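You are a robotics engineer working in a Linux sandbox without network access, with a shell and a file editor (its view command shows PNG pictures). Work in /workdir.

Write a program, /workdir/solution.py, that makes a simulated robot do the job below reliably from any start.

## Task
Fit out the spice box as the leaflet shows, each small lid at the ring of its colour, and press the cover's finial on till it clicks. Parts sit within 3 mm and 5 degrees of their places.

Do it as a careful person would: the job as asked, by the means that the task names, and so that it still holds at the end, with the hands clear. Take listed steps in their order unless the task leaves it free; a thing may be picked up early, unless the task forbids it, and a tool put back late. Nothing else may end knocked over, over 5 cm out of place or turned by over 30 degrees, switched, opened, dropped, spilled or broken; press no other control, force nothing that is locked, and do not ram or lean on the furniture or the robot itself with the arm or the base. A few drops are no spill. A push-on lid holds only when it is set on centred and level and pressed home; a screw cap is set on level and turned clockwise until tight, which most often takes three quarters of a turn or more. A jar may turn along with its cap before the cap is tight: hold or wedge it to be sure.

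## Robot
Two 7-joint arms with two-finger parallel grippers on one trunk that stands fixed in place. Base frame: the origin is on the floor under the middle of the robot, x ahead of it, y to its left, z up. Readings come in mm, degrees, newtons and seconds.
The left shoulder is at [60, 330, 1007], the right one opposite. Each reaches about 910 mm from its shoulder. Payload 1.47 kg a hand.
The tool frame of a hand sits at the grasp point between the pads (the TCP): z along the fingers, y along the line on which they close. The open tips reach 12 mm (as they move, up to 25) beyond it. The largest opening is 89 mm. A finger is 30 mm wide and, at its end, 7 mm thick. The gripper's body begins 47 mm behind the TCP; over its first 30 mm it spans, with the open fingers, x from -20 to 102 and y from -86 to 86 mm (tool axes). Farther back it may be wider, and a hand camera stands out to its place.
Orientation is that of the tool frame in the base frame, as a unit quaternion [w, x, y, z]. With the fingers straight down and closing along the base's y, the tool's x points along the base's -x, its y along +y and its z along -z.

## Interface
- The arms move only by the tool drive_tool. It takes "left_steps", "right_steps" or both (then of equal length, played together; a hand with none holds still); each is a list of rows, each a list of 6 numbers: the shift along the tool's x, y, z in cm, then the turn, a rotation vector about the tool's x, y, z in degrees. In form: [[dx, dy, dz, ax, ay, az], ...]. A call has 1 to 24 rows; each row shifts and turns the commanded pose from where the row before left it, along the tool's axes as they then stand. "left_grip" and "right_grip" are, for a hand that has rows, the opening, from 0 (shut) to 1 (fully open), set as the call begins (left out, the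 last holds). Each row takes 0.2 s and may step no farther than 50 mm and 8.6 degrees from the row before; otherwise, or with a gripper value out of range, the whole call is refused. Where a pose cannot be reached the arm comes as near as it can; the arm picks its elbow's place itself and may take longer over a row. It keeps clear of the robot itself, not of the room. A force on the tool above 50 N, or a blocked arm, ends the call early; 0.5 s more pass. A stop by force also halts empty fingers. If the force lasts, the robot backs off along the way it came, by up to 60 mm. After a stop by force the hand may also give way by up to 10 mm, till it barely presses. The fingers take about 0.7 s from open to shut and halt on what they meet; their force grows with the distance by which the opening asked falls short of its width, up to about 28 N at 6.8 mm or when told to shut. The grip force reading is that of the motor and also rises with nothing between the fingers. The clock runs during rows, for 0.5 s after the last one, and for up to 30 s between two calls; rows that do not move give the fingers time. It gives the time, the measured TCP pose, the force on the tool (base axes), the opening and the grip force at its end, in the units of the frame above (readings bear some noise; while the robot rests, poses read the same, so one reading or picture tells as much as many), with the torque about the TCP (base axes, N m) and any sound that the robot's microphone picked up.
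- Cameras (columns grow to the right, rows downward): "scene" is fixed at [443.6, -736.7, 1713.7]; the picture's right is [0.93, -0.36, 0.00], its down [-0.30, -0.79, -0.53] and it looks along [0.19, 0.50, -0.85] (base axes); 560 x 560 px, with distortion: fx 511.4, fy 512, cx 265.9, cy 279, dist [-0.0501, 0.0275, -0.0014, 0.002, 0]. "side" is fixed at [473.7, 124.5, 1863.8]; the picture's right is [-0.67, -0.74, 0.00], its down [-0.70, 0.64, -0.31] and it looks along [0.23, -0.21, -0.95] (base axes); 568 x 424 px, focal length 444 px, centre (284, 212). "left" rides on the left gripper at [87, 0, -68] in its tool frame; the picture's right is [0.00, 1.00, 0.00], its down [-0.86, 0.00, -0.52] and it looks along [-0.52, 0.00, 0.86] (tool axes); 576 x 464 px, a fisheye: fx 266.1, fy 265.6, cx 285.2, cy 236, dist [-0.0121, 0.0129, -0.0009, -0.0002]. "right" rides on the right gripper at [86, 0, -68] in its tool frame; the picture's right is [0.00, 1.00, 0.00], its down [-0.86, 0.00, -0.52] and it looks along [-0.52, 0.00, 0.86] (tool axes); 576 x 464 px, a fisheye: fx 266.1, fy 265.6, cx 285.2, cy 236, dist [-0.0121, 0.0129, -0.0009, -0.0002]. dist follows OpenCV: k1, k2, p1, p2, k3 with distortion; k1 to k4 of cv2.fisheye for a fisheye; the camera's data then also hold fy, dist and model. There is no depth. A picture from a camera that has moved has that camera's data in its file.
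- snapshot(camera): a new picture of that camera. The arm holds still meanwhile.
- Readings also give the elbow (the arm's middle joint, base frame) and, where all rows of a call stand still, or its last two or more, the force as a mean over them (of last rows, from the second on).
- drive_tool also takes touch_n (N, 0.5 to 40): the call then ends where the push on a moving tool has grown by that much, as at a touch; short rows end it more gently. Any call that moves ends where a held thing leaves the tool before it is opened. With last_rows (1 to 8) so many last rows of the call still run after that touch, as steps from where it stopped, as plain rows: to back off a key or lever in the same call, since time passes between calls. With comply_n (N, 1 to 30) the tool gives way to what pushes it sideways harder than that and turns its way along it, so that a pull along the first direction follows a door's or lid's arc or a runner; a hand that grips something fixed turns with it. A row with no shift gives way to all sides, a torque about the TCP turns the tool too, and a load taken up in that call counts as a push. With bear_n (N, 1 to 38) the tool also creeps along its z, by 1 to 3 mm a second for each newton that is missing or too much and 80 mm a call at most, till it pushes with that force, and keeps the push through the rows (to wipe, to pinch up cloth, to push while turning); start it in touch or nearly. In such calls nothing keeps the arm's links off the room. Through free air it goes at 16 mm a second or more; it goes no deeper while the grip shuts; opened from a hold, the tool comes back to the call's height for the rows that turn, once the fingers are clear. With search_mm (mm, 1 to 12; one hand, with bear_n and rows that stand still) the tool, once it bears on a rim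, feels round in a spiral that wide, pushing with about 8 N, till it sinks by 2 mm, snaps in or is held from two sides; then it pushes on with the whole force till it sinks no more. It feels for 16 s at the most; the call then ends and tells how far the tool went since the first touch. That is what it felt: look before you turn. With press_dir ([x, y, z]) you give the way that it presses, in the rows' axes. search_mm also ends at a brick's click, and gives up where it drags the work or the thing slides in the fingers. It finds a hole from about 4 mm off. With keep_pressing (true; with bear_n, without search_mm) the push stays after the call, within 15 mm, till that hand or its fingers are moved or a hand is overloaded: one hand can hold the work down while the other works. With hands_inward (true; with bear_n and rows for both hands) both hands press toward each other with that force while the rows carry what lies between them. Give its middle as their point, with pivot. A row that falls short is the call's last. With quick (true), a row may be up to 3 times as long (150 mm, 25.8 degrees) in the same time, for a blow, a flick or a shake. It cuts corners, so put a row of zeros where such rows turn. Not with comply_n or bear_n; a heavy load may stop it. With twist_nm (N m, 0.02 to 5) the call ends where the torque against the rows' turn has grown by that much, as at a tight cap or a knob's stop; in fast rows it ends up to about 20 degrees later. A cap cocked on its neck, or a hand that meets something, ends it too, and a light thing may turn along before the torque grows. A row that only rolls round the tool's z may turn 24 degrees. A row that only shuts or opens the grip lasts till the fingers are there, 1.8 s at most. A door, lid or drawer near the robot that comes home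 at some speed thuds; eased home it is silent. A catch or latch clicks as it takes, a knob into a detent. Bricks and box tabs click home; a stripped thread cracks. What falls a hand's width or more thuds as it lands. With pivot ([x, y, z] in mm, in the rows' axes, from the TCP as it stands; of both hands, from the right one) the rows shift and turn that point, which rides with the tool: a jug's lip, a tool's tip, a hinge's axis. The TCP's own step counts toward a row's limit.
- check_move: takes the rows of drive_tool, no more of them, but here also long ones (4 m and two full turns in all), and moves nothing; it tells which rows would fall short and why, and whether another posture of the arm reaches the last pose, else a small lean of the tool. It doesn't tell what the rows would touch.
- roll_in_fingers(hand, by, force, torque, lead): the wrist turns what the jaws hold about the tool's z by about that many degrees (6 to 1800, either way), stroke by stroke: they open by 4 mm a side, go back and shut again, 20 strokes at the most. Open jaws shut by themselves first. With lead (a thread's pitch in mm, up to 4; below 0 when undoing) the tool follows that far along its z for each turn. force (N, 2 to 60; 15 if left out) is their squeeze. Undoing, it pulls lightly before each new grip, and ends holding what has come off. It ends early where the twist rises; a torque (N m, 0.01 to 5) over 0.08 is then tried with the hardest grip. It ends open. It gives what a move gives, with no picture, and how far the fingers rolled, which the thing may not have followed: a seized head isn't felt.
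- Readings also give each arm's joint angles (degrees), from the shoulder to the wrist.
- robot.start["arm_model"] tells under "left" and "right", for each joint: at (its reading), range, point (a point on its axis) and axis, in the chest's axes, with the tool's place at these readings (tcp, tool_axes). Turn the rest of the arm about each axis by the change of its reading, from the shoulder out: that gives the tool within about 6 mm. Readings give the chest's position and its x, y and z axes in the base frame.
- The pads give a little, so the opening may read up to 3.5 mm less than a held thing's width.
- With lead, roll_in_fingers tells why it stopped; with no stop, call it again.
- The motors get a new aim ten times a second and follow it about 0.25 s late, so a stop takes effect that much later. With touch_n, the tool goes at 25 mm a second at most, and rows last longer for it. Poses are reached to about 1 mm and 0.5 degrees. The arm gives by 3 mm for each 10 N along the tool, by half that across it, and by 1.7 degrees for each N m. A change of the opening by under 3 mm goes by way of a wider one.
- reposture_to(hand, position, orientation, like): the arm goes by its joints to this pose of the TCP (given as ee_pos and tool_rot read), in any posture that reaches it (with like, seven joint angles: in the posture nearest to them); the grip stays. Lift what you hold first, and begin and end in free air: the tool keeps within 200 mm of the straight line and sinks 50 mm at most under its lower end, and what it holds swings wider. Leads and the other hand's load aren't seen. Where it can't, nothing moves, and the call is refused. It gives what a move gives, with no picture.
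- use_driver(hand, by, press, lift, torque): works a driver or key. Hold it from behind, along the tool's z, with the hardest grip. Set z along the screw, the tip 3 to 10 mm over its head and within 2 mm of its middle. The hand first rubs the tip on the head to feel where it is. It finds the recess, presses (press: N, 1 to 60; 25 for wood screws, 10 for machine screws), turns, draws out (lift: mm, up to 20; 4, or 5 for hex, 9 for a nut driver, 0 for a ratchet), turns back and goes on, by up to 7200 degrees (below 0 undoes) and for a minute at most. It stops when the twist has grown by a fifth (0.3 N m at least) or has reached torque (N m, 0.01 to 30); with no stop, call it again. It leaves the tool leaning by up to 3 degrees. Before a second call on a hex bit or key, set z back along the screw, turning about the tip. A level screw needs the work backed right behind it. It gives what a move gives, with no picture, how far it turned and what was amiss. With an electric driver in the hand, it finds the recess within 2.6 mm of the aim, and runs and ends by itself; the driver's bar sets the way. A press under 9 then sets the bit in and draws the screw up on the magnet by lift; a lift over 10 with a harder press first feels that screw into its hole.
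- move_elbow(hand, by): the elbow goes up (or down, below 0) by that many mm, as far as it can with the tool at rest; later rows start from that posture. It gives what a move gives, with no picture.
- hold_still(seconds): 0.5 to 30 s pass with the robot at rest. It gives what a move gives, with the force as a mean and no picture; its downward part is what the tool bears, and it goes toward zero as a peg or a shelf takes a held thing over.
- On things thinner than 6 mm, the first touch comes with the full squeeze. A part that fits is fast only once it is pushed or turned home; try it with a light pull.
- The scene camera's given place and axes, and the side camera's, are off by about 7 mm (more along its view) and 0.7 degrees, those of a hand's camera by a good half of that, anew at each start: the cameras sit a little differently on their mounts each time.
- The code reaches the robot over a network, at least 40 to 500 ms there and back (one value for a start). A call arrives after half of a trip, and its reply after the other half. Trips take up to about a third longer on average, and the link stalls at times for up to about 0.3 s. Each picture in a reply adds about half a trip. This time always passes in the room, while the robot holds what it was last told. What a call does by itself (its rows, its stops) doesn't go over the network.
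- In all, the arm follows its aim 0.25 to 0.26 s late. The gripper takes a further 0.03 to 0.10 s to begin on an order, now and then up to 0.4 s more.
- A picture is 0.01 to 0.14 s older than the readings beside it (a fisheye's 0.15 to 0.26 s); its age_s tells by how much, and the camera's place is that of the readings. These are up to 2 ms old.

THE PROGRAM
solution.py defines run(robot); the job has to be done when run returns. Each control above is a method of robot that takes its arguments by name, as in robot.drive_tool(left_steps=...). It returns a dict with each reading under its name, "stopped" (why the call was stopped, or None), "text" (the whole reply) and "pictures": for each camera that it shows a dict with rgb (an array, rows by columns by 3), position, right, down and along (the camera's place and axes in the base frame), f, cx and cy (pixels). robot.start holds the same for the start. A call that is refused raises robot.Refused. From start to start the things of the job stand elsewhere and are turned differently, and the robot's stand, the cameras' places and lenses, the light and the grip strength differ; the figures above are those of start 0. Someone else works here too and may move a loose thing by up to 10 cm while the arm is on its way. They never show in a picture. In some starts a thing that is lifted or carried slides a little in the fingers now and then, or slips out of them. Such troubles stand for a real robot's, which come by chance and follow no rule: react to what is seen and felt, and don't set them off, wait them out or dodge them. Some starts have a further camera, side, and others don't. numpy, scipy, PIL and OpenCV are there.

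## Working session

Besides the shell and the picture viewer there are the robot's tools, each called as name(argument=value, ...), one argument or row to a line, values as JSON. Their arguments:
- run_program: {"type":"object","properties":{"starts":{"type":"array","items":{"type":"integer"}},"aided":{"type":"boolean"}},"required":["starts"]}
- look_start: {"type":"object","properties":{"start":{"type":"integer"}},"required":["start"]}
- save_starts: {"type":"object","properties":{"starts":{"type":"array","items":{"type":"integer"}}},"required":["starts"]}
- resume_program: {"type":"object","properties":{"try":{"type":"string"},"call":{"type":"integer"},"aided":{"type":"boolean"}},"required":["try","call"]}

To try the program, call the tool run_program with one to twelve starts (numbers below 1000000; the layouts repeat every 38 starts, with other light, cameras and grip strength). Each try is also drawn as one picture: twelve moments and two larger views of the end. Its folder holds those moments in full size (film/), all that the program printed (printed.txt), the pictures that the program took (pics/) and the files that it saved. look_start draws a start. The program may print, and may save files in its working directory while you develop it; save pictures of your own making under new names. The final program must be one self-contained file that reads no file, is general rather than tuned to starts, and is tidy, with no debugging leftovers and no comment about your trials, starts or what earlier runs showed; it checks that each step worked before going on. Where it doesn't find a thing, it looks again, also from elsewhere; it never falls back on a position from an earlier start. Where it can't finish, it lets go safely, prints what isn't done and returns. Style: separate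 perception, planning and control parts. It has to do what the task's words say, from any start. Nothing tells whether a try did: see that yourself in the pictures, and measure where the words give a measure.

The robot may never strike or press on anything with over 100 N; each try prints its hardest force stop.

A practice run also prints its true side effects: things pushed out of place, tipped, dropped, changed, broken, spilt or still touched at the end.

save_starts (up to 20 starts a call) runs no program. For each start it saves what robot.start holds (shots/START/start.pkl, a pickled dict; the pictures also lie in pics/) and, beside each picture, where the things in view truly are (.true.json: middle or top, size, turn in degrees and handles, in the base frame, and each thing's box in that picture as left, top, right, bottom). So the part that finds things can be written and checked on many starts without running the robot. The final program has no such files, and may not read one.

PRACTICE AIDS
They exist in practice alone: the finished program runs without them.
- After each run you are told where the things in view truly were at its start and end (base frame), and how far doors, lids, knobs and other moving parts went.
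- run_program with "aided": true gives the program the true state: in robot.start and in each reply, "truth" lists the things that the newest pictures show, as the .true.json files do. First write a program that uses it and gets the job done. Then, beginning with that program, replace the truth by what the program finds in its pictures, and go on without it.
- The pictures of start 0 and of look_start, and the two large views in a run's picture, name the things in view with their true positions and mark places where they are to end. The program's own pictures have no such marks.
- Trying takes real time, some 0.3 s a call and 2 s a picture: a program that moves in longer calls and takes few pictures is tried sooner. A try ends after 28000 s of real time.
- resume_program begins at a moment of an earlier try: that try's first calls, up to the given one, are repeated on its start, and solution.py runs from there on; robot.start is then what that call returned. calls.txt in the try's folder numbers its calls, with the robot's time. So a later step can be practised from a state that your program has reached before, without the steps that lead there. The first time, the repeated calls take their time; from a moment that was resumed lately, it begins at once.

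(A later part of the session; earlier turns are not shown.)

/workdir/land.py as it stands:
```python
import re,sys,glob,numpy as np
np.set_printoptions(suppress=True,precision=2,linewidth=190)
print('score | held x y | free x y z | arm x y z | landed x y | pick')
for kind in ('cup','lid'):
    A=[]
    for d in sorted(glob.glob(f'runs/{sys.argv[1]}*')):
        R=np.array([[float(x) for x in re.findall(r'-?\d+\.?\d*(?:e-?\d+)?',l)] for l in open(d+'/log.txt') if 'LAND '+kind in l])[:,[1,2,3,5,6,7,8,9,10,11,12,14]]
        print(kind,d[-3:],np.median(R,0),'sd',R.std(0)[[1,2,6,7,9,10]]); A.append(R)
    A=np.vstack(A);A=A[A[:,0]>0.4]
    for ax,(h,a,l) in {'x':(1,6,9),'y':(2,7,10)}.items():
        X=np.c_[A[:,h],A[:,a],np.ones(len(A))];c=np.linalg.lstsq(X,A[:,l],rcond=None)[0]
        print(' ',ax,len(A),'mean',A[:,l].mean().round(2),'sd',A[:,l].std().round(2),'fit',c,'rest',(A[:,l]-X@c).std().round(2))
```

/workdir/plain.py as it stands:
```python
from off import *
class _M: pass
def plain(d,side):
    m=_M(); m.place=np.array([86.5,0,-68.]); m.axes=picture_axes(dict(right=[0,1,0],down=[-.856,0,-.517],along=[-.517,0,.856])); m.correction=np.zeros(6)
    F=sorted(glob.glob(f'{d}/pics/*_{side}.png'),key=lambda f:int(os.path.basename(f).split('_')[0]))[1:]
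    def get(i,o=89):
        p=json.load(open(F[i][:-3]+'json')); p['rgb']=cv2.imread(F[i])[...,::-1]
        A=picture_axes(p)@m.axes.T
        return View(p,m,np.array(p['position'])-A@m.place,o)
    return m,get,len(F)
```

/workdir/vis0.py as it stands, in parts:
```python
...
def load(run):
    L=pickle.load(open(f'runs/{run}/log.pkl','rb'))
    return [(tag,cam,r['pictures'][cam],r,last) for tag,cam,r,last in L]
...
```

run_program(
  starts=[216,219,221,225],
  aided=true,
)

```text
start 216: the program ran to its end; ended at 929 s after 590 calls; force stops 0; side effects: none; picture: runs/043_start216/film.png
truly, at the start (base frame, mm): spice box middle [770.0, -150.0, 755.0], turned -90.0 degrees; wooden liner middle [834.0, 106.0, 748.0], turned -63.0 degrees; spice cup middle [628.0, 318.0, 758.0], turned -99.0 degrees; white cup lid middle [654.0, -363.0, 753.0], turned -84.0 degrees; spice cup middle [574.0, 178.0, 758.0], turned -69.0 degrees; red cup lid middle [590.0, -468.0, 753.0], turned -94.0 degrees; spice cup middle [570.0, 74.0, 758.0], turned -84.0 degrees; orange cup lid middle [657.0, -583.0, 753.0], turned -81.0 degrees; spice cup middle [574.0, -5.0, 758.0], turned -87.0 degrees; yellow cup lid middle [580.0, -314.0, 753.0], turned -118.0 degrees; spice cup middle [722.0, 292.0, 758.0], turned -90.0 degrees; green cup lid middle [670.0, -498.0, 753.0], turned -97.0 degrees; spice cup middle [650.0, 145.0, 758.0], turned -87.0 degrees; blue cup lid middle [570.0, -564.0, 753.0], turned -87.0 degrees; spice cup middle [665.0, 78.0, 758.0], turned -88.0 degrees; purple cup lid middle [589.0, -399.0, 753.0], turned -90.0 degrees
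truly, at the end (base frame, mm): spice box middle [770.0, -150.0, 755.0], turned -90.0 degrees; wooden liner middle [770.0, -150.0, 752.0], turned -90.0 degrees; spice cup middle [703.0, -150.0, 762.0], turned -141.0 degrees; white cup lid middle [771.0, -150.0, 787.0], turned -67.0 degrees; spice cup middle [728.0, -98.0, 762.0], turned -96.0 degrees; red cup lid middle [832.0, -120.0, 787.0], turned -64.0 degrees; spice cup middle [786.0, -216.0, 762.0], turned -114.0 degrees; orange cup lid middle [786.0, -84.0, 787.0], turned -39.0 degrees; spice cup middle [832.0, -179.0, 762.0], turned -79.0 degrees; yellow cup lid middle [728.0, -97.0, 787.0], turned -100.0 degrees; spice cup middle [728.0, -203.0, 762.0], turned -127.0 degrees; green cup lid middle [704.0, -151.0, 787.0], turned -66.0 degrees; spice cup middle [770.0, -150.0, 762.0], turned -110.0 degrees; blue cup lid middle [729.0, -203.0, 787.0], turned -51.0 degrees; spice cup middle [786.0, -84.0, 762.0], turned -113.0 degrees; purple cup lid middle [786.0, -216.0, 787.0], turned -74.0 degrees
real 1169 cpu 52 clock 929.1 calls 590

start 219: the program ran to its end; ended at 1035 s after 679 calls; force stops 0; side effects: none; picture: runs/043_start219/film.png
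truly, at the start (base frame, mm): spice box middle [770.0, -150.0, 755.0], turned -90.0 degrees; wooden liner middle [851.0, 164.0, 748.0], turned -58.0 degrees; spice cup middle [562.0, 287.0, 758.0], turned -86.0 degrees; white cup lid middle [649.0, -393.0, 753.0], turned -88.0 degrees; spice cup middle [578.0, 164.0, 758.0], turned -97.0 degrees; red cup lid middle [590.0, -483.0, 753.0], turned -97.0 degrees; spice cup middle [578.0, 78.0, 758.0], turned -85.0 degrees; orange cup lid middle [669.0, -583.0, 753.0], turned -116.0 degrees; spice cup middle [564.0, -34.0, 758.0], turned -80.0 degrees; yellow cup lid middle [598.0, -222.0, 753.0], turned -111.0 degrees; spice cup middle [669.0, 261.0, 758.0], turned -71.0 degrees; green cup lid middle [669.0, -495.0, 753.0], turned -111.0 degrees; spice cup middle [655.0, 161.0, 758.0], turned -68.0 degrees; blue cup lid middle [574.0, -592.0, 753.0], turned -69.0 degrees; spice cup middle [671.0, 83.0, 758.0], turned -73.0 degrees; purple cup lid middle [567.0, -407.0, 753.0], turned -86.0 degrees
truly, at the end (base frame, mm): spice box middle [770.0, -150.0, 755.0], turned -90.0 degrees; wooden liner middle [770.0, -152.0, 752.0], turned -90.0 degrees; spice cup middle [703.0, -152.0, 762.0], turned -123.0 degrees; white cup lid middle [770.0, -151.0, 787.0], turned -68.0 degrees; spice cup middle [729.0, -98.0, 762.0], turned -122.0 degrees; red cup lid middle [830.0, -122.0, 787.0], turned -66.0 degrees; spice cup middle [786.0, -218.0, 762.0], turned -114.0 degrees; orange cup lid middle [786.0, -85.0, 787.0], turned -76.0 degrees; spice cup middle [831.0, -181.0, 762.0], turned -69.0 degrees; yellow cup lid middle [729.0, -98.0, 787.0], turned -103.0 degrees; spice cup middle [728.0, -206.0, 762.0], turned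 -103.0 degrees; green cup lid middle [703.0, -152.0, 787.0], turned -81.0 degrees; spice cup middle [770.0, -151.0, 762.0], turned -93.0 degrees; blue cup lid middle [728.0, -206.0, 787.0], turned -31.0 degrees; spice cup middle [786.0, -85.0, 762.0], turned -98.0 degrees; purple cup lid middle [786.0, -219.0, 787.0], turned -69.0 degrees
Trying again: a part has slipped out of the fingers.
Trying again: the cover does not go home.
real 1318 cpu 71 clock 1035.1 calls 679

start 221: the program ran to its end; ended at 849 s after 577 calls; force stops 0; side effects: none; picture: runs/043_start221/film.png
truly, at the start (base frame, mm): spice box middle [744.0, -148.0, 755.0], turned -92.0 degrees; wooden liner middle [863.0, 131.0, 748.0], turned -69.0 degrees; spice cup middle [664.0, 327.0, 758.0], turned -112.0 degrees; white cup lid middle [670.0, -366.0, 753.0], turned -91.0 degrees; spice cup middle [601.0, 232.0, 758.0], turned -90.0 degrees; red cup lid middle [573.0, -485.0, 753.0], turned -89.0 degrees; spice cup middle [595.0, 114.0, 758.0], turned -102.0 degrees; orange cup lid middle [680.0, -566.0, 753.0], turned -97.0 degrees; spice cup middle [565.0, 2.0, 758.0], turned -94.0 degrees; yellow cup lid middle [575.0, -306.0, 753.0], turned -93.0 degrees; spice cup middle [681.0, 226.0, 758.0], turned -85.0 degrees; green cup lid middle [690.0, -497.0, 753.0], turned -79.0 degrees; spice cup middle [667.0, 147.0, 758.0], turned -90.0 degrees; blue cup lid middle [594.0, -600.0, 753.0], turned -66.0 degrees; spice cup middle [685.0, 67.0, 758.0], turned -82.0 degrees; purple cup lid middle [606.0, -420.0, 753.0], turned -90.0 degrees
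truly, at the end (base frame, mm): spice box middle [744.0, -148.0, 755.0], turned -92.0 degrees; wooden liner middle [744.0, -149.0, 752.0], turned -91.0 degrees; spice cup middle [806.0, -179.0, 762.0], turned -146.0 degrees; white cup lid middle [745.0, -149.0, 787.0], turned -72.0 degrees; spice cup middle [676.0, -149.0, 762.0], turned -120.0 degrees; red cup lid middle [806.0, -121.0, 787.0], turned -64.0 degrees; spice cup middle [758.0, -215.0, 762.0], turned -135.0 degrees; orange cup lid middle [761.0, -84.0, 787.0], turned -57.0 degrees; spice cup middle [745.0, -149.0, 762.0], turned -111.0 degrees; yellow cup lid middle [704.0, -95.0, 787.0], turned -76.0 degrees; spice cup middle [702.0, -202.0, 762.0], turned -114.0 degrees; green cup lid middle [676.0, -149.0, 787.0], turned -47.0 degrees; spice cup middle [703.0, -95.0, 762.0], turned -105.0 degrees; blue cup lid middle [702.0, -203.0, 787.0], turned -24.0 degrees; spice cup middle [760.0, -84.0, 762.0], turned -104.0 degrees; purple cup lid middle [758.0, -216.0, 787.0], turned -71.0 degrees
real 1108 cpu 50 clock 849.4 calls 577

start 225: the program ran to its end; ended at 991 s after 595 calls; force stops 0; side effects: none; picture: runs/043_start225/film.png
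truly, at the start (base frame, mm): spice box middle [811.0, -146.0, 755.0], turned -94.0 degrees; wooden liner middle [859.0, 96.0, 748.0], turned -82.0 degrees; spice cup middle [708.0, 327.0, 758.0], turned -96.0 degrees; white cup lid middle [766.0, -324.0, 753.0], turned -84.0 degrees; spice cup middle [576.0, 186.0, 758.0], turned -51.0 degrees; red cup lid middle [597.0, -476.0, 753.0], turned -83.0 degrees; spice cup middle [597.0, 99.0, 758.0], turned -96.0 degrees; orange cup lid middle [650.0, -557.0, 753.0], turned -90.0 degrees; spice cup middle [593.0, -29.0, 758.0], turned -101.0 degrees; yellow cup lid middle [581.0, -232.0, 753.0], turned -85.0 degrees; spice cup middle [730.0, 251.0, 758.0], turned -87.0 degrees; green cup lid middle [679.0, -396.0, 753.0], turned -117.0 degrees; spice cup middle [708.0, 151.0, 758.0], turned -101.0 degrees; blue cup lid middle [577.0, -579.0, 753.0], turned -99.0 degrees; spice cup middle [679.0, 72.0, 758.0], turned -77.0 degrees; purple cup lid middle [585.0, -401.0, 753.0], turned -111.0 degrees
truly, at the end (base frame, mm): spice box middle [812.0, -146.0, 755.0], turned -94.0 degrees; wooden liner middle [811.0, -147.0, 752.0], turned -93.0 degrees; spice cup middle [745.0, -144.0, 762.0], turned -150.0 degrees; white cup lid middle [812.0, -146.0, 787.0], turned -70.0 degrees; spice cup middle [766.0, -198.0, 762.0], turned -86.0 degrees; red cup lid middle [874.0, -119.0, 787.0], turned -53.0 degrees; spice cup middle [824.0, -214.0, 762.0], turned -125.0 degrees; orange cup lid middle [830.0, -80.0, 787.0], turned -51.0 degrees; spice cup middle [871.0, -179.0, 762.0], turned -119.0 degrees; yellow cup lid middle [773.0, -91.0, 787.0], turned -77.0 degrees; spice cup middle [772.0, -91.0, 762.0], turned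 -111.0 degrees; green cup lid middle [745.0, -144.0, 787.0], turned -95.0 degrees; spice cup middle [812.0, -146.0, 762.0], turned -124.0 degrees; blue cup lid middle [766.0, -198.0, 787.0], turned -63.0 degrees; spice cup middle [830.0, -80.0, 762.0], turned -102.0 degrees; purple cup lid middle [824.0, -214.0, 787.0], turned -94.0 degrees
real 1223 cpu 54 clock 990.7 calls 595
```

```bash
cd /workdir && python3 land.py 043 2>/dev/null; python3 acc.py 043; python3 acc.py 042; python3 meas.py 043; python3 meas.py 042; grep -h "centring\|liner gap" runs/043*/log.txt; grep -h "TROUBLE" -B12 runs/043_start219/log.txt | cut -c1-200 | tail -60
```

```text
score | held x y | free x y z | arm x y z | landed x y | pick
cup 216 [ 0.67 -0.01 -0.12 -0.12 -0.13 -0.46  0.44  0.12 -0.18  0.64  0.26  0.01] sd [0.32 0.11 0.58 0.39 0.57 0.41]
cup 219 [ 0.62 -0.15 -0.32 -0.18 -0.3  -0.39 -0.16 -0.38 -0.05  0.18 -0.47  0.27] sd [0.36 0.13 0.4  0.5  0.72 0.23]
cup 221 [ 0.69 -0.08 -0.51  0.01 -0.5   0.31  0.31  0.04  0.29  0.64 -0.14 -0.21] sd [0.27 0.2  0.68 0.46 0.53 0.46]
cup 225 [ 0.63 -0.28 -0.27 -0.24 -0.22  0.02  0.48  0.03 -0.04  0.15  0.24  0.34] sd [0.25 0.11 0.44 0.75 0.34 0.53]
  x 32 mean 0.3 sd 0.6 fit [0.53 0.75 0.24] rest 0.39
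  y 32 mean -0.13 sd 0.52 fit [0.6  0.63 0.1 ] rest 0.34
lid 216 [ 0.29 -0.01  0.08 -0.02  0.03 -0.03  0.57  0.16 -0.05  0.7   0.04  0.05] sd [0.19 0.24 0.65 0.5  0.5  0.47]
lid 219 [ 0.33 -0.2  -0.43 -0.23 -0.44 -0.08  0.68 -0.04 -0.22  0.4  -0.12  0.04] sd [0.13 0.27 0.58 0.43 0.54 0.35]
lid 221 [ 0.27 -0.21 -1.13 -0.31 -0.68 -1.03  0.12 -0.07  0.05  0.03 -0.45  0.61] sd [0.42 0.71 0.51 0.53 0.72 0.53]
lid 225 [ 0.29 -0.23 -0.01 -0.26  0.14 -0.03  0.17 -0.32 -0.09  0.12 -0.35  0.76] sd [0.35 0.4  0.57 0.55 0.54 0.41]
  x 0 mean nan sd nan fit [0. 0. 0.] rest nan
  y 0 mean nan sd nan fit [0. 0. 0.] rest nan
liner-box 4 [-0.25 -1.  ] [0.43 0.71]
turn 4 [0.5 0.5] [0.5 0.5]
cup-hole 28 [0.67 0.14] [0.58 0.68]
lid-cup 24 [ 0.25 -0.12] [0.43 0.44]
cup-nom 28 [ 0.45 -0.93] [0.94 1.15]
lid-nom 28 [ 0.52 -1.06] [0.99 1.23]
lid-hole 28 [0.81 0.01] [0.75 0.76]
[2.4, 2.7, 4.0, 2.9]
liner-box 4 [-0.25 -0.5 ] [0.43 0.87]
turn 4 [0.25 0.25] [0.43 0.43]
cup-hole 28 [0.79 0.18] [0.51 0.6 ]
lid-cup 24 [0.42 0.04] [0.57 0.54]
cup-nom 28 [ 0.56 -0.36] [0.74 1.03]
lid-nom 28 [ 0.95 -0.42] [0.95 1.26]
lid-hole 28 [1.22 0.12] [0.76 0.87]
[3.2, 2.4, 2.4, 2.8]
216 [-0.36 -0.63] [-0.74 -0.67] 0.72 -0.04 lids mean [1.1  0.25] max 2.1
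219 [0.09 0.08] [-0.01 -0.04] 0.85 -0.06 lids mean [ 0.57 -1.48] max 2.7
221 [-0.21  0.46] [-0.49  0.49] 0.82 0.37 lids mean [ 0.56 -1.5 ] max 4.0
225 [-0.3  -0.41] [-0.46 -0.24] 0.84 1.22 lids mean [ 0.12 -0.58] max 3.4
per hole
[[-0.38  0.15  0.65  1.1   1.51  1.46  0.93  0.86]
 [ 0.54 -0.46 -1.09 -2.35 -1.59 -0.57  0.28 -0.39]]
[[0.9  1.2  0.63 1.04 0.88 0.59 0.81 0.57]
 [1.28 1.71 0.89 1.53 1.92 1.41 0.54 0.77]]
216 [ 0.65 -0.09] [ 0.49 -0.21] 0.72 0.05 lids mean [ 0.87 -1.6 ] max 3.3
219 [ 0.71 -0.67] [ 0.7  -0.59] 0.81 -0.23 lids mean [ 0.79 -0.32] max 2.0
221 [ 0.29 -1.12] [-0.19 -0.98] 0.8 0.05 lids mean [ 0.63 -1.07] max 2.2
225 [-0.21  0.13] [-0.29  0.19] 0.86 1.0 lids mean [0.72 1.13] max 2.8
per hole
[[ 0.21  0.37  0.07  0.15  1.14  0.24  0.24  0.74]
 [-0.25  0.41 -0.32 -0.55  0.24  0.18 -0.09  0.17]]
[[0.8  0.28 0.95 0.28 0.77 1.65 0.9  0.33]
 [0.75 1.4  0.79 1.58 1.21 0.97 1.31 0.95]]
   # liner gap 0.17 (array([-0.55, -0.99,  0.12]), array([-0.1 ,  0.03, -0.03]))
   # centring [0.2  0.29 0.  ]
   # liner gap -0.81 (array([ 0.12,  0.03, -0.54]), array([-0.25, -0.08, -0.23]))
   # centring [-0.07 -0.03  0.  ]
   # liner gap -0.27 (array([-0.4 ,  0.57, -0.22]), array([-0.3 , -0.2 , -0.18]))
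   # centring [ 0.11 -0.22  0.  ]
   # liner gap -0.49 (array([-0.05, -0.5 ,  0.68]), array([ 0.06, -0.55,  0.49]))
   # centring [0.13 0.18 0.  ]
251 390.9 r 1 {'grip': 0.6} [723.1, -206.3, 799.6] n[1.7 0.5 0.7][0.  0.  0.4] F [0.1, 0.8, 0.4] o 53.0 0.0 [ 15  40 -11 111 -31 -15  32]  
252 392.9 r 7 {'grip': 0.6} [678.6, -213.7, 863.4] n[1.9 0.7 0.7][-0.   0.   0.4] F [-0.2, -0.3, -0.5] o 53.0 0.1 [ 14  25  -9 123 -34 -12  32]  
254 snap right
   # hole 4 1 [ 0.65  0.95 -0.36]
   # LAND cup 4 held 0.66 [-0.18 -0.35  0.  ] [-0.15 -0.36  0.27] arm [ 0.28 -0.46  0.2 ] landed [ 0.07 -0.53 20.  ] pick -0.93
255 398.1 r 15 {'grip': 0.74} [535.9, 252.9, 829.2] n[0.3 0.6 2.5][0.1 0.3 0.2] F [-0.6, -0.3, -0.8] o 66.1 0.0 [ 38  48  12  88 -34   8  25]  
257 snap right
   # pick cup Circle(middle=array([562.11, 286.09, 774.99]), score=0.8823779821395874) [ 1.11  1.09 36.  ] 38 50.83
258 402.4 r 6 {'touch_n': 6} [561.5, 283.2, 809.6] n[ 1.  -0.4  1.6][0.2 0.5 0.1] F [0.4, 0.4, 0.8] o 66.1 0.1 [ 39  58  14  74 -32  14  21]  
259 403.9 r 5 {'touch_n': 4} [560.8, 283.9, 791.0] n[ 1.1 -0.6  1.2][ 0.   0.3 -0.1] F [0.1, 0.5, -0.4] o 66.1 0.0 [ 40  60  12  73 -33  12  22]  
260 405.6 r 1 {'grip': 0.0} [560.8, 283.9, 791.3] n[ 1.1 -0.6  1.5][0.1 0.3 0. ] F [-0.4, 0.1, -0.2] o 46.0 27.5 [ 40  60  12  73 -33  12  22]  
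261 407.8 r 23  [579.3, 194.2, 836.1] n[0. 0. 0.][0. 0. 0.] F [1.2, -1.5, 0.8] o 0.0 21.6 [ 39  44   5  92 -36   7  34] row 8 (right hand): the held thing left the tool; the commanded pose is now 
   # TROUBLE fit_next a part has slipped out of the fingers [579.3 194.2 836.1] 407.8
--
556 855.9 r 2  [765.3, -153.0, 858.7] n[ 0.1 -1.4  0. ][0.  0.4 0.1] F [0.3, 0.8, -2.9] o 23.6 27.8 [16 39 -2 98  6  5 -5]  
557 856.9 r 2  [765.5, -153.0, 858.8] n[ 0.3 -1.8  0.2][-0.1  0.3  0.1] F [0.7, -0.2, -2.4] o 23.6 27.9 [16 39 -2 98  6  5 -5]  
558 858.0 r 2  [766.1, -152.2, 858.7] n[ 1.  -1.4  0.2][-0.2  0.3  0.2] F [0.4, 0.2, -2.6] o 23.6 27.7 [16 39 -2 98  6  5 -5]  
559 859.7 r 6 {'touch_n': 5} [765.7, -152.0, 845.8] n[0. 0. 0.][0. 0. 0.] F [0.4, -0.6, -3.1] o 23.6 27.8 [16 40 -2 98  6  4 -5] row 6 (right hand): the force on the tool changed by as much as was ask
   # gap 3.2 [-0.87  0.21  3.2 ]
560 860.9 r 3  [766.2, -151.1, 858.9] n[-0.4 -0.1  0.3][-0.1 -0.1  0. ] F [0.5, -0.1, -2.1] o 23.6 28.0 [17 39 -2 98  6  5 -5]  
561 862.6 r 6 {'touch_n': 5} [767.0, -150.5, 845.9] n[0. 0. 0.][0. 0. 0.] F [-0.6, -0.1, -2.1] o 23.6 28.2 [16 41 -2 97  6  4 -5] row 6 (right hand): the force on the tool changed by as much as was as
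   # gap 3.3 [0.43 1.71 3.3 ]
562 863.8 r 3  [766.8, -153.9, 858.4] n[ 0.2 -0.5 -0.2][-0.  -0.1  0.1] F [0.1, 0.8, -3.1] o 23.6 28.5 [16 39 -2 98  6  5 -5]  
563 864.8 r 2  [766.7, -153.8, 858.2] n[ 0.2 -0.6 -0.5][-0.  -0.1  0.2] F [0.4, -0.5, -3.0] o 23.6 28.3 [16 39 -2 98  6  5 -5]  
564 866.4 r 5 {'touch_n': 5} [767.2, -151.8, 845.5] n[0. 0. 0.][0. 0. 0.] F [-1.0, -0.4, -1.8] o 23.6 27.9 [16 41 -2 98  6  4 -5] row 5 (right hand): the force on the tool changed by as much as was as
   # gap 2.9 [0.63 0.41 2.9 ]
   # TROUBLE seat_cover the cover does not go home  866.4
```

```bash
cd /workdir && cat > drift.py <<'E'
import re,sys,glob,numpy as np
np.set_printoptions(suppress=True,precision=2,linewidth=190)
num=lambda l:[float(x) for x in re.findall(r'-?\d+\.?\d*(?:e-?\d+)?',l.replace('float64',''))]
for d in sorted(glob.glob(f'runs/{sys.argv[1]}*')):
    print(d); L0=None
    for l in open(d+'/log.txt'):
        if '# fit ' in l:
            n=num(l); L=np.array([n[2],n[3],n[5]]); L0=L if L0 is None else L0
            print(l.split()[2],int(n[0]),'az %5.0f'%n[1],'liner',L-L0,'target',np.array(n[8:10]),end=' ')
        if '# LAND' in l:
            n=num(l); print('arm',np.array(n[8:10]),'landed',np.array(n[11:13]))
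        if 'TROUBLE' in l: print(l.strip())
E
python3 drift.py 043
```

```text
runs/043_start216
cup 0 az    15 liner [0. 0. 0.] target [ 0.25 -0.02] arm [ 0.47 -0.17] landed [ 0.   -0.22]
cup 6 az    41 liner [0.55 0.01 0.13] target [-0.21 -0.12] arm [0.71 0.42] landed [1.35 0.47]
cup 1 az     9 liner [ 0.75  0.29 -0.05] target [-0.2 -0.1] arm [-0.76 -0.26] landed [ 0.03 -0.19]
cup 5 az     9 liner [0.76 0.29 0.31] target [-0.11  0.01] arm [-0.39  0.55] landed [-0.33  0.45]
cup 7 az    14 liner [0.74 0.29 0.2 ] target [0.16 0.07] arm [-0.23 -0.26] landed [1.09 0.87]
cup 2 az    19 liner [0.74 0.26 0.1 ] target [0.57 0.01] arm [1.04 0.81] landed [1.03 0.81]
cup 4 az    11 liner [ 0.96  0.49 -0.17] target [0.61 0.17] arm [ 0.6  -0.08] landed [0.43 0.07]
cup 3 az     6 liner [ 0.98  0.59 -0.14] target [ 0.53 -0.14] arm [0.42 0.33] landed [ 0.85 -0.13]
lid 0 az    15 liner [0.83 0.98 0.06] target [-0.21 -0.74] arm [1.37 0.79] landed [1.06 0.9 ]
lid 6 az    11 liner [1.5  0.93 0.23] target [-0.4   0.04] arm [ 0.42 -0.35] landed [ 0.63 -0.24]
lid 1 az    19 liner [1.58 0.74 0.18] target [-0.17 -0.59] arm [1.06 0.25] landed [0.87 0.08]
lid 5 az     9 liner [1.7  0.85 0.01] target [-0.87 -0.07] arm [1.15 0.45] landed [1.06 0.56]
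lid 7 az    14 liner [ 1.71  1.29 -0.02] target [-0.8  -1.01] arm [ 0.72 -0.01] landed [ 0.76 -0.  ]
lid 2 az    19 liner [ 1.87  0.93 -0.08] target [-0.06 -0.15] arm [-0.83  0.07] landed [-0.57  0.01]
lid 4 az    11 liner [1.73 0.97 0.16] target [0.08 0.19] arm [0.25 0.57] landed [0.45 0.53]
lid 3 az    16 liner [1.8  0.87 0.19] target [ 0.4  -0.28] arm [ 0.43 -0.89] landed [ 0.29 -0.7 ]
runs/043_start219
cup 0 az    15 liner [0. 0. 0.] target [ 0.24 -0.13] arm [-0.52  0.31] landed [-0.8  -0.48]
cup 6 az    41 liner [-0.02 -0.68  0.11] target [-0.04  0.19] arm [-0.12  0.04] landed [-0.45 -0.3 ]
cup 1 az     9 liner [ 0.32 -0.53 -0.08] target [ 0.16 -0.18] arm [-0.36 -0.86] landed [ 0.28 -0.66]
cup 5 az     9 liner [ 0.24 -0.67  0.01] target [0.03 0.19] arm [ 0.05 -0.79] landed [ 0.41 -0.98]
cup 7 az    14 liner [ 0.24 -1.41  0.19] target [0.16 0.  ] arm [-0.57  0.44] landed [-1.27 -0.18]
cup 2 az    19 liner [ 0.08 -1.31  0.19] target [ 0.59 -0.06] arm [-0.2  -0.95] landed [ 0.81 -0.3 ]
cup 4 az    11 liner [ 0.51 -1.48  0.19] target [0.23 0.21] arm [ 0.28 -0.46] landed [ 0.07 -0.53]
# TROUBLE fit_next a part has slipped out of the fingers [579.3 194.2 836.1] 407.8
cup 3 az     6 liner [ 0.04 -1.42  0.28] target [0.4  0.08] arm [ 0.68 -0.29] landed [ 0.89 -0.47]
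lid 0 az    15 liner [ 0.22 -1.32  0.34] target [-0.4   0.08] arm [-0.72  0.05] landed [-0.9   0.07]
lid 6 az    11 liner [ 0.13 -1.48  0.25] target [-0.25  0.58] arm [0.76 0.31] landed [0.68 0.18]
lid 1 az    19 liner [ 0.37 -1.49  0.59] target [ 1.08 -0.28] arm [ 0.58 -0.07] landed [ 0.3 -0.2]
lid 5 az     9 liner [ 0.73 -1.6   0.41] target [-0.25 -0.09] arm [ 0.62 -0.43] landed [ 0.55 -0.63]
lid 7 az    14 liner [ 0.88 -1.56  0.37] target [-0.83  0.01] arm [1.08 0.69] landed [0.38 0.4 ]
lid 2 az    19 liner [ 0.81 -1.61  0.44] target [ 0.77 -0.07] arm [ 1.33 -0.01] landed [ 0.98 -0.03]
lid 4 az    11 liner [ 0.97 -1.67  0.37] target [-0.05 -0.17] arm [ 0.23 -0.83] landed [-0.11 -0.62]
lid 3 az    15 liner [ 0.81 -1.46  0.41] target [ 0.41 -0.01] arm [ 0.73 -0.11] landed [ 0.42 -0.42]
# TROUBLE seat_cover the cover does not go home  866.4
runs/043_start221
cup 0 az    16 liner [0. 0. 0.] target [ 0.27 -0.01] arm [1.13 0.59] landed [1.13 0.03]
cup 1 az     9 liner [ 0.42  0.38 -0.3 ] target [-0.32 -0.24] arm [0.73 0.31] landed [ 0.77 -0.07]
cup 7 az    15 liner [ 0.69  0.36 -0.16] target [-0.13  0.23] arm [0.33 0.15] landed [ 0.67 -0.2 ]
cup 5 az     9 liner [ 0.83  0.47 -0.11] target [-0.18 -0.2 ] arm [ 0.63 -0.29] landed [ 0.61 -0.08]
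cup 2 az    20 liner [ 1.22  0.14 -0.04] target [-0.01 -0.07] arm [-0.32 -0.79] landed [ 0.2  -1.16]
cup 4 az    11 liner [1.15 0.01 0.18] target [-0.15 -0.01] arm [ 0.25 -0.06] landed [ 0.22 -0.81]
cup 3 az    17 liner [ 1.   -0.58  0.34] target [-0.24 -0.63] arm [-1.24 -0.59] landed [-0.74 -0.83]
cup 6 az    21 liner [ 1.04 -1.38  0.88] target [-0.08 -0.09] arm [0.28 0.39] landed [0.76 0.19]
lid 0 az    16 liner [ 1.09 -0.9   0.67] target [ 0.04 -0.03] arm [0.21 0.11] landed [-0.85  0.01]
lid 6 az    11 liner [ 0.87 -1.23  0.78] target [0.44 0.52] arm [ 0.04 -0.04] landed [ 0.33 -0.28]
lid 1 az    19 liner [ 0.89 -1.29  0.84] target [0.24 0.06] arm [-0.5  -1.23] landed [-0.27 -1.6 ]
lid 5 az     9 liner [ 0.96 -1.22  1.  ] target [-0.54  0.54] arm [ 0.29 -0.11] landed [-0.58 -0.62]
lid 7 az    15 liner [ 1.1  -1.41  0.95] target [-0.14  0.5 ] arm [ 0.03 -0.  ] landed [ 0.58 -0.28]
lid 2 az    20 liner [ 1.18 -1.39  0.91] target [0.47 0.08] arm [1.26 0.52] landed [1.05 0.16]
lid 4 az    11 liner [ 1.   -1.18  0.91] target [-0.02 -0.56] arm [ 0.21 -0.76] landed [ 1.2  -0.78]
lid 3 az    16 liner [ 1.5  -1.4   1.03] target [-1.08 -0.03] arm [-0.47 -0.7 ] landed [-0.41 -0.9 ]
runs/043_start225
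cup 0 az    14 liner [0. 0. 0.] target [ 0.23 -0.15] arm [0.09 0.28] landed [-0.02  0.36]
cup 6 az    11 liner [ 0.45 -0.02  0.12] target [0.01 0.05] arm [-0.56  0.84] landed [-0.33  0.81]
cup 1 az     8 liner [0.34 0.27 0.16] target [ 0.06 -0.12] arm [0.86 0.93] landed [0.32 0.56]
cup 7 az    14 liner [0.34 0.44 0.11] target [0.28 0.05] arm [0.75 0.31] landed [0.77 0.28]
cup 5 az     9 liner [0.39 0.64 0.16] target [ 0.01 -0.05] arm [-0.02 -0.85] landed [-0.03 -0.74]
cup 2 az    19 liner [0.81 0.3  0.16] target [ 0.37 -0.11] arm [ 0.48 -0.23] landed [0.29 0.21]
cup 4 az    11 liner [0.47 0.43 0.15] target [0.27 0.04] arm [ 0.54 -0.32] landed [ 0.01 -0.39]
cup 3 az    -5 liner [0.64 0.5  0.17] target [ 0.26 -0.2 ] arm [ 0.48 -1.39] landed [ 0.58 -0.57]
lid 0 az    14 liner [0.69 0.37 0.1 ] target [-0.33 -0.12] arm [0.25 0.49] landed [0.1  0.38]
lid 6 az    11 liner [0.76 0.35 0.2 ] target [-0.51 -0.17] arm [-1.02 -0.87] landed [-1.1 -0.5]
lid 1 az    18 liner [0.86 0.28 0.15] target [-0.05  0.32] arm [0.26 0.46] landed [0.14 0.17]
lid 7 az    14 liner [0.81 0.28 0.08] target [0.28 0.31] arm [ 0.08 -0.67] landed [ 0.08 -0.54]
lid 5 az     9 liner [ 0.67 -0.02  0.18] target [-0.16 -0.49] arm [ 0.95 -0.08] landed [ 0.48 -0.21]
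lid 2 az    19 liner [0.84 0.19 0.22] target [0.26 0.33] arm [-0.16 -0.55] landed [ 0.62 -0.74]
lid 4 az    11 liner [0.95 0.01 0.3 ] target [-0.2   0.15] arm [-0.36  0.13] landed [-0.55 -0.15]
lid 3 az    15 liner [1.23 0.26 0.21] target [ 0.43 -0.36] arm [ 0.67 -1.  ] landed [ 0.45 -0.87]
```

View /workdir/start0/pics/000_side.png

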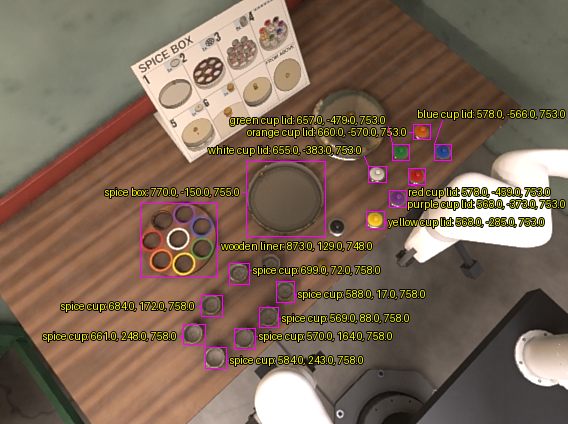

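```bash
cd /workdir && ls shots/0 shots/0/pics; python3 -c "
import json
d=json.load(open([f for f in __import__('glob').glob('shots/0/pics/*side*.true.json')][0]))
print(json.dumps(d)[:2500])"
```

```text
shots/0:
pics
start.pkl

shots/0/pics:
000_left.json
000_left.png
000_left.true.json
000_right.json
000_right.png
000_right.true.json
000_scene.json
000_scene.png
000_scene.true.json
000_side.json
000_side.png
000_side.true.json
{"time_s": 0.0, "things": [{"name": "spice box", "centre": [770.0, -150.0, 755.0], "size": [209.0, 209.0, 30.0], "yaw": -90.0, "tilt": 0, "foot_top_z": [740.0, 770.0], "box": [246, 161, 325, 236]}, {"name": "wooden liner", "centre": [873.0, 129.0, 748.0], "size": [194.0, 193.0, 16.0], "yaw": -64.0, "tilt": 0, "foot_top_z": [740.0, 756.0], "box": [140, 203, 217, 277]}, {"name": "spice cup", "centre": [584.0, 243.0, 758.0], "size": [46.0, 46.0, 36.0], "yaw": -67.0, "tilt": 0, "foot_top_z": [740.0, 776.0], "box": [205, 347, 226, 368]}, {"name": "white cup lid", "centre": [655.0, -383.0, 753.0], "size": [47.0, 47.0, 26.0], "yaw": -85.0, "tilt": 0, "foot_top_z": [740.0, 765.0], "box": [368, 166, 386, 182]}, {"name": "spice cup", "centre": [570.0, 164.0, 758.0], "size": [46.0, 46.0, 36.0], "yaw": -79.0, "tilt": 0, "foot_top_z": [740.0, 776.0], "box": [234, 328, 255, 349]}, {"name": "red cup lid", "centre": [578.0, -459.0, 753.0], "size": [47.0, 47.0, 26.0], "yaw": -105.0, "tilt": 0, "foot_top_z": [740.0, 765.0], "box": [408, 168, 425, 184]}, {"name": "spice cup", "centre": [569.0, 88.0, 758.0], "size": [46.0, 46.0, 36.0], "yaw": -95.0, "tilt": 0, "foot_top_z": [740.0, 776.0], "box": [259, 307, 278, 327]}, {"name": "orange cup lid", "centre": [660.0, -570.0, 753.0], "size": [47.0, 47.0, 26.0], "yaw": -93.0, "tilt": 0, "foot_top_z": [740.0, 765.0], "box":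 [413, 124, 430, 139]}, {"name": "spice cup", "centre": [588.0, 17.0, 758.0], "size": [46.0, 46.0, 36.0], "yaw": -87.0, "tilt": 0, "foot_top_z": [740.0, 776.0], "box": [276, 281, 294, 302]}, {"name": "yellow cup lid", "centre": [568.0, -285.0, 753.0], "size": [47.0, 47.0, 26.0], "yaw": -93.0, "tilt": 0, "foot_top_z": [740.0, 765.0], "box": [366, 211, 384, 228]}, {"name": "spice cup", "centre": [661.0, 248.0, 758.0], "size": [46.0, 46.0, 36.0], "yaw": -91.0, "tilt": 0, "foot_top_z": [740.0, 776.0], "box": [183, 324, 205, 344]}, {"name": "green cup lid", "centre": [657.0, -479.0, 753.0], "size": [47.0, 47.0, 26.0], "yaw": -80.0, "tilt": 0, "foot_top_z": [740.0, 765.0], "box": [392, 144, 409, 160]}, {"name": "spice cup", "centre": [684.0, 172.0, 758.0], "size": [46.0, 46.0, 36.0], "yaw": -112.0, "tilt": 0, "foot_top_z": [740.0, 776.0], "box": [201, 295, 222, 316]}, {"name": "blue cup lid", "centre": [578.0, -566.0, 753.0], "size": [47.0, 47.0, 26.0], "yaw": -62.0, "tilt": 0, "foot_top_z": [740.0, 765.0], "box": [434, 144, 451, 160]}, {"name": "spice cup", "centre": [699.0, 72.0, 758.0], "size": [46.0, 46.0, 36.0], "y
```

```bash
cd /workdir && cat off.py; sed -n 95,148p src/b_perception.py; grep -n "snap right" -A1 runs/043_start221/log.txt | grep -B1 "# fit" | head -8 | cut -c1-150; cat dev/wrap.py
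```

```text
import pickle,time,sys,glob,os,json
exec(''.join(open(f).read() for f in sorted(glob.glob('/workdir/src/*.py'))))
from mont import mont
np.set_printoptions(suppress=True,precision=2,linewidth=190)
def trace(*a): print('  #',*a)
def q2R(q): return Rotation.from_quat(np.roll(q,-1)).as_matrix()
def save(f,im): cv2.imwrite(f,np.clip(im,0,255).astype(np.uint8)[...,::-1])
def rundir(n): return glob.glob(f'/workdir/runs/{int(n):03d}_*')[0] if isinstance(n,int) else '/workdir/runs/'+n
def corrections(n):
    import re
    out=[]
    for l in open(rundir(n)+'/log.txt'):
        m=re.search(r'calibrated (\w+ )?\[(.*?)\]',l)
        if m: out.append(((m.group(1) or '').strip(),np.array(m.group(2).split(),float)))
    return {(h or ('left','right')[min(i,1)]):c for i,(h,c) in enumerate(out)}
def load(n,corr=None,only=None):
    d=rundir(n); st,pics,shots=pickle.load(open(d+'/shots.pkl','rb'))
    M={h:Mount(pics[h],Pose(np.array(st[h+'_ee_pos']),q2R(st[h+'_tool_rot']))) for h in('left','right')}
    if os.path.exists(d+'/mounts.pkl'):
        for h,(p,a) in pickle.load(open(d+'/mounts.pkl','rb')).items(): M[h].place,M[h].axes=np.array(p),np.array(a)
    for h,c in (corrections(n) if corr is None else corr).items(): M[h].correction=np.array(c,float)
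    V={}; files=sorted((f for f in glob.glob(d+'/pics/*.png') if not os.path.basename(f).startswith('000')),key=lambda f:int(os.path.basename(f).split('_')[0]))
    files=files[len(files)-len(shots):]
    for f,(k,c,p,tcp,o,truth) in zip(files,shots):
        if c in M and (only is None or k in only):
            V[k]=View(dict(p,rgb=cv2.imread(f)[...,::-1]),M[c],np.array(tcp),o); V[k].truth=truth; V[k].cam=c; V[k].opening=o
    return V
def truth(s):
    t={}
    for f in glob.glob(f'/workdir/shots/{s%38}/pics/*.true.json'):
        for x in json.load(open(f))['things']: t[(x['name'],tuple(x['centre']))]=x
    return list(t.values())
def ortho(v,mid,half,step=0.25): return v.sample(grid_around(np.array(mid,float),half,step))[0][::-1,::-1]
def polar(v,mid,r0,r1,step=0.1,n=1080):
    return v.sample(np.array(mid,float)+heading(np.linspace(-180,180,n,endpoint=False))[None]*np.arange(r0,r1,step)[:,None,None])[0]
    step = grid[1, 0, 0] - grid[0, 0, 0]
    colours, seen = view.sample(grid)
    colours = cv2.GaussianBlur(colours, (0, 0), 0.6 / step)
    along_x, along_y = np.gradient(colours, step, axis=(0, 1))
    xx, yy, xy = (along_x ** 2).sum(-1), (along_y ** 2).sum(-1), (along_x * along_y).sum(-1)
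    weight = seen / (xx + yy + 25.0)
    x, y = kernel_offsets(max(radii) + 2, step)
    band = sum(np.exp(-0.5 * ((np.hypot(x, y) - radius) / 0.6) ** 2) for radius in radii)
    band /= band.sum()
    double = 2 * np.arctan2(y, x)
    total = correlate((xx - yy) * weight, band * np.cos(double)) + correlate(2 * xy * weight, band * np.sin(double))
    share = correlate(seen, band)
    return total / np.maximum(share, 0.5), share


def brassiness(colours):
    red, green, blue = np.moveaxis(np.maximum(colours, 0.0), -1, 0)
    return (np.minimum(green, 2 * red - green) - blue) / (red + 15.0)


def brass_map(view, grid, radii):
    """For each grid point: how much brassier a disc is than its surroundings, and the share seen."""
    step, radius = grid[1, 0, 0] - grid[0, 0, 0], radii[0]
    colours, seen = view.sample(grid)
    brass = np.clip(brassiness(colours), 0.1, 0.6) * seen
    distance = np.hypot(*kernel_offsets(2 * radius, step))
    disc, border = distance < radius, (distance > 1.3 * radius) & (distance < 2 * radius)
    share = correlate(seen, disc / disc.sum())
    inside = correlate(brass, disc / disc.sum()) / np.maximum(share, 0.5)
    outside = correlate(brass, border) / np.maximum(correlate(seen, border), 1.0)
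    return inside - outside, share


def refine_circle(view, middle, radii, free_height=False):
    """Centres concentric level circles on the edges of the picture, to a fraction of a pixel."""
    middle, step = np.array(middle, float), 0.1
    spokes = heading(np.linspace(0, 360, int(np.clip(4 * max(radii), 72, 240)), endpoint=False))
    for span, stride in ((1.5, 0.3), (0.6, 0.1)):
        lengths = np.arange(min(radii) - 4.5, max(radii) + 4.5, step)
        colours, seen = view.sample(middle + spokes[:, None] * lengths[None, :, None])
        edge = np.linalg.norm(gaussian_filter1d(colours, 3.0, axis=1, order=1), axis=-1) * seen / step
        edge /= edge.max(1, keepdims=True) + 10.0
        shifts = np.arange(-span, span + 1e-6, stride)
        trials = np.stack(np.meshgrid(shifts, shifts, shifts if free_height else [0.0]), -1).reshape(-1, 3)
        outward = trials[:, :2] @ spokes[:, :2].T + trials[:, 2:]
        votes = sum(edge[np.arange(len(spokes)), np.rint((radius + outward - lengths[0]) / step).astype(int)]
                    for radius in radii).mean(1)
        weights = np.exp((votes - votes.max()) / (0.01 * votes.max() + 1e-9))
        shift_x, shift_y, growth = weights @ trials / weights.sum()
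        middle += (shift_x, shift_y, 0.0)
        middle = view.place + (middle - view.place) * np.mean(radii) / (np.mean(radii) + growth)
    return middle


142:134 snap right
143-   # fit cup 0 15.73 Liner(middle=array([ 743.23, -148.16,  759.73]), notch=np.float64(-1.639465383295348), score=0.4153377413749695) target 0.83 
--
163:153 snap right
164-   # fit cup 1 9.47 Liner(middle=array([ 743.65, -147.78,  759.73]), notch=np.float64(-1.941908798514413), score=0.6748876571655273) target 0.85 [
--
181:169 snap right
182-   # fit cup 7 14.91 Liner(middle=array([ 743.92, -147.8 ,  759.73]), notch=np.float64(-1.8043269624751248), score=0.6741148233413696) target 0.97


# ---- development wrapper ----
import pickle as _pickle, traceback as _tb, time as _time
np.set_printoptions(suppress=True, precision=2, linewidth=220)
_LOG = None
def trace(*a):
    print("   #", *[round(x, 2) if isinstance(x, float) else x for x in a], file=_LOG, flush=True)
class _Spy:
    def __init__(s, robot):
        s._r = robot; s.start = robot.start; s.Refused = robot.Refused; s.n = 0; s.shots = []; s.last = robot.start; s.cmd = {}
    def __getattr__(s, name):
        f = getattr(s._r, name)
        def call(**kw):
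            s.n += 1
            if s.last["clock"] > 3000: raise RuntimeError("cut off")
            r = f(**kw)
            if name == "snapshot":
                c = kw["camera"]
                s.shots.append((s.n, c, {k: v for k, v in r["pictures"][c].items() if k != "rgb"}, s.last[c + "_ee_pos"], s.last[c + "_opening"], (r.get("truth"), s.last[c + "_tool_rot"], s.last[c + "_joint angles"])))
                print(s.n, "snap", c, file=_LOG, flush=True)
            elif name == "hold_still" and kw["seconds"] < 1: s.last = r
            elif name == "check_move":
                print(s.n, "check", r, file=_LOG, flush=True)
            else:
                s.prev = s.last; s.last = r
                h = kw.get("hand") or ("left" if "left_steps" in kw else "right")
                o = {k: (round(v, 2) if isinstance(v, float) else v) for k, v in kw.items() if "steps" not in k and k not in ("hand", "position", "orientation", "like", "press_dir")}
                if name == "reposture_to": s.cmd[h] = Pose(np.array(kw["position"]), Rotation.from_quat(np.roll(kw["orientation"], -1)).as_matrix())
                now = Pose(np.array(r[h + "_ee_pos"]), Rotation.from_quat(np.roll(r[h + "_tool_rot"], -1)).as_matrix())
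                if h not in s.cmd or r["stopped"] or "bear_n" in kw or np.linalg.norm(s.cmd[h].place - np.array(s.prev.get(h + "_ee_pos"))) > 6: s.cmd[h] = now
                else:
                    for row in kw.get(h + "_steps", ()): p, A = s.cmd[h]; s.cmd[h] = Pose(p + A @ row[:3] * 10, A @ turned(row[3:]))
                o = {k.split("_")[-1] if "grip" in k else k: v for k, v in o.items()}
                err = "n" + str((now.place - s.cmd[h].place).round(1)) + str((s.cmd[h].axes @ turn_between(s.cmd[h].axes, now.axes)).round(1))
                extra = {k[:22]: str(v)[:60] for k, v in r.items() if k not in _KNOWN and "allow" not in k and not k.startswith("stopped")}
                print(s.n, r["clock"], h[0], len(kw.get(h + "_steps", ())), o or "", r[h + "_ee_pos"], err, "F", r[h + "_force"], "o", r[h + "_opening"], r[h + "_grip_force"],
                      np.array(r[h + "_joint angles"]).round().astype(int), (r["stopped"] or "").replace("stopped in ", "")[:75], extra or "", file=_LOG, flush=True)
                if "search_mm" in kw or "bear_n" in kw: print("      ", [l for l in r["text"].split("\n") if l.split(":")[0] not in _KNOWN and "allow" not in l], file=_LOG, flush=True)
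            return r
        return call
_KNOWN = {"stopped", "text", "clock", "chest position", "chest axes", "truth", "pictures"} | {h + "_" + k for h in ("left", "right") for k in ("ee_pos", "tool_rot", "force", "mean force", "moment", "opening", "grip_force", "joint angles", "elbow")}
_run = run
def run(robot):
    global _LOG
    _LOG = open("log.txt", "w"); spy = _Spy(robot); t = _time.time()
    try:
        _run(spy)
    except Exception:
        _tb.print_exc(); _tb.print_exc(file=_LOG)
    print("real", round(_time.time() - t), "cpu", round(_time.process_time()), "clock", spy.last["clock"], "calls", spy.n)
    _LOG.close()
    _pickle.dump(({k: v for k, v in spy.start.items() if k != "pictures"}, {c: {k: v for k, v in p.items() if k != "rgb"} for c, p in spy.start["pictures"].items()}, spy.shots), open("shots.pkl", "wb"))

def resumed(robot, fitted=None, covered=False):
    robot.start = dict(robot.start)
    robot.start["pictures"] = {c: robot.snapshot(camera=c)["pictures"][c] for c in ("left", "right")}
    job = Job(robot); sc = job.scene
    for a in (job.left, job.right): a.mount.place, a.mount.axes = map(np.array, MOUNTS[a.side]); a.mount.correction = np.array(CORR[a.side])
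    sc.liner = Liner(np.array(LINER0[0]), LINER0[1], 1.0); sc.bench = sc.liner.middle[2] - LINER_TOP; sc.box = sc.level(sc.liner.middle, 30)
    if fitted: sc.fitted = [{"-": None, "c": CUP, "l": LID}[c] for c in fitted]
    sc.covered = covered
    print("   # calibrated left", job.left.mount.correction, file=_LOG); print("   # calibrated right", job.right.mount.correction, sc.liner, file=_LOG)
    _pickle.dump(MOUNTS, open("mounts.pkl", "wb"))
    return job
```

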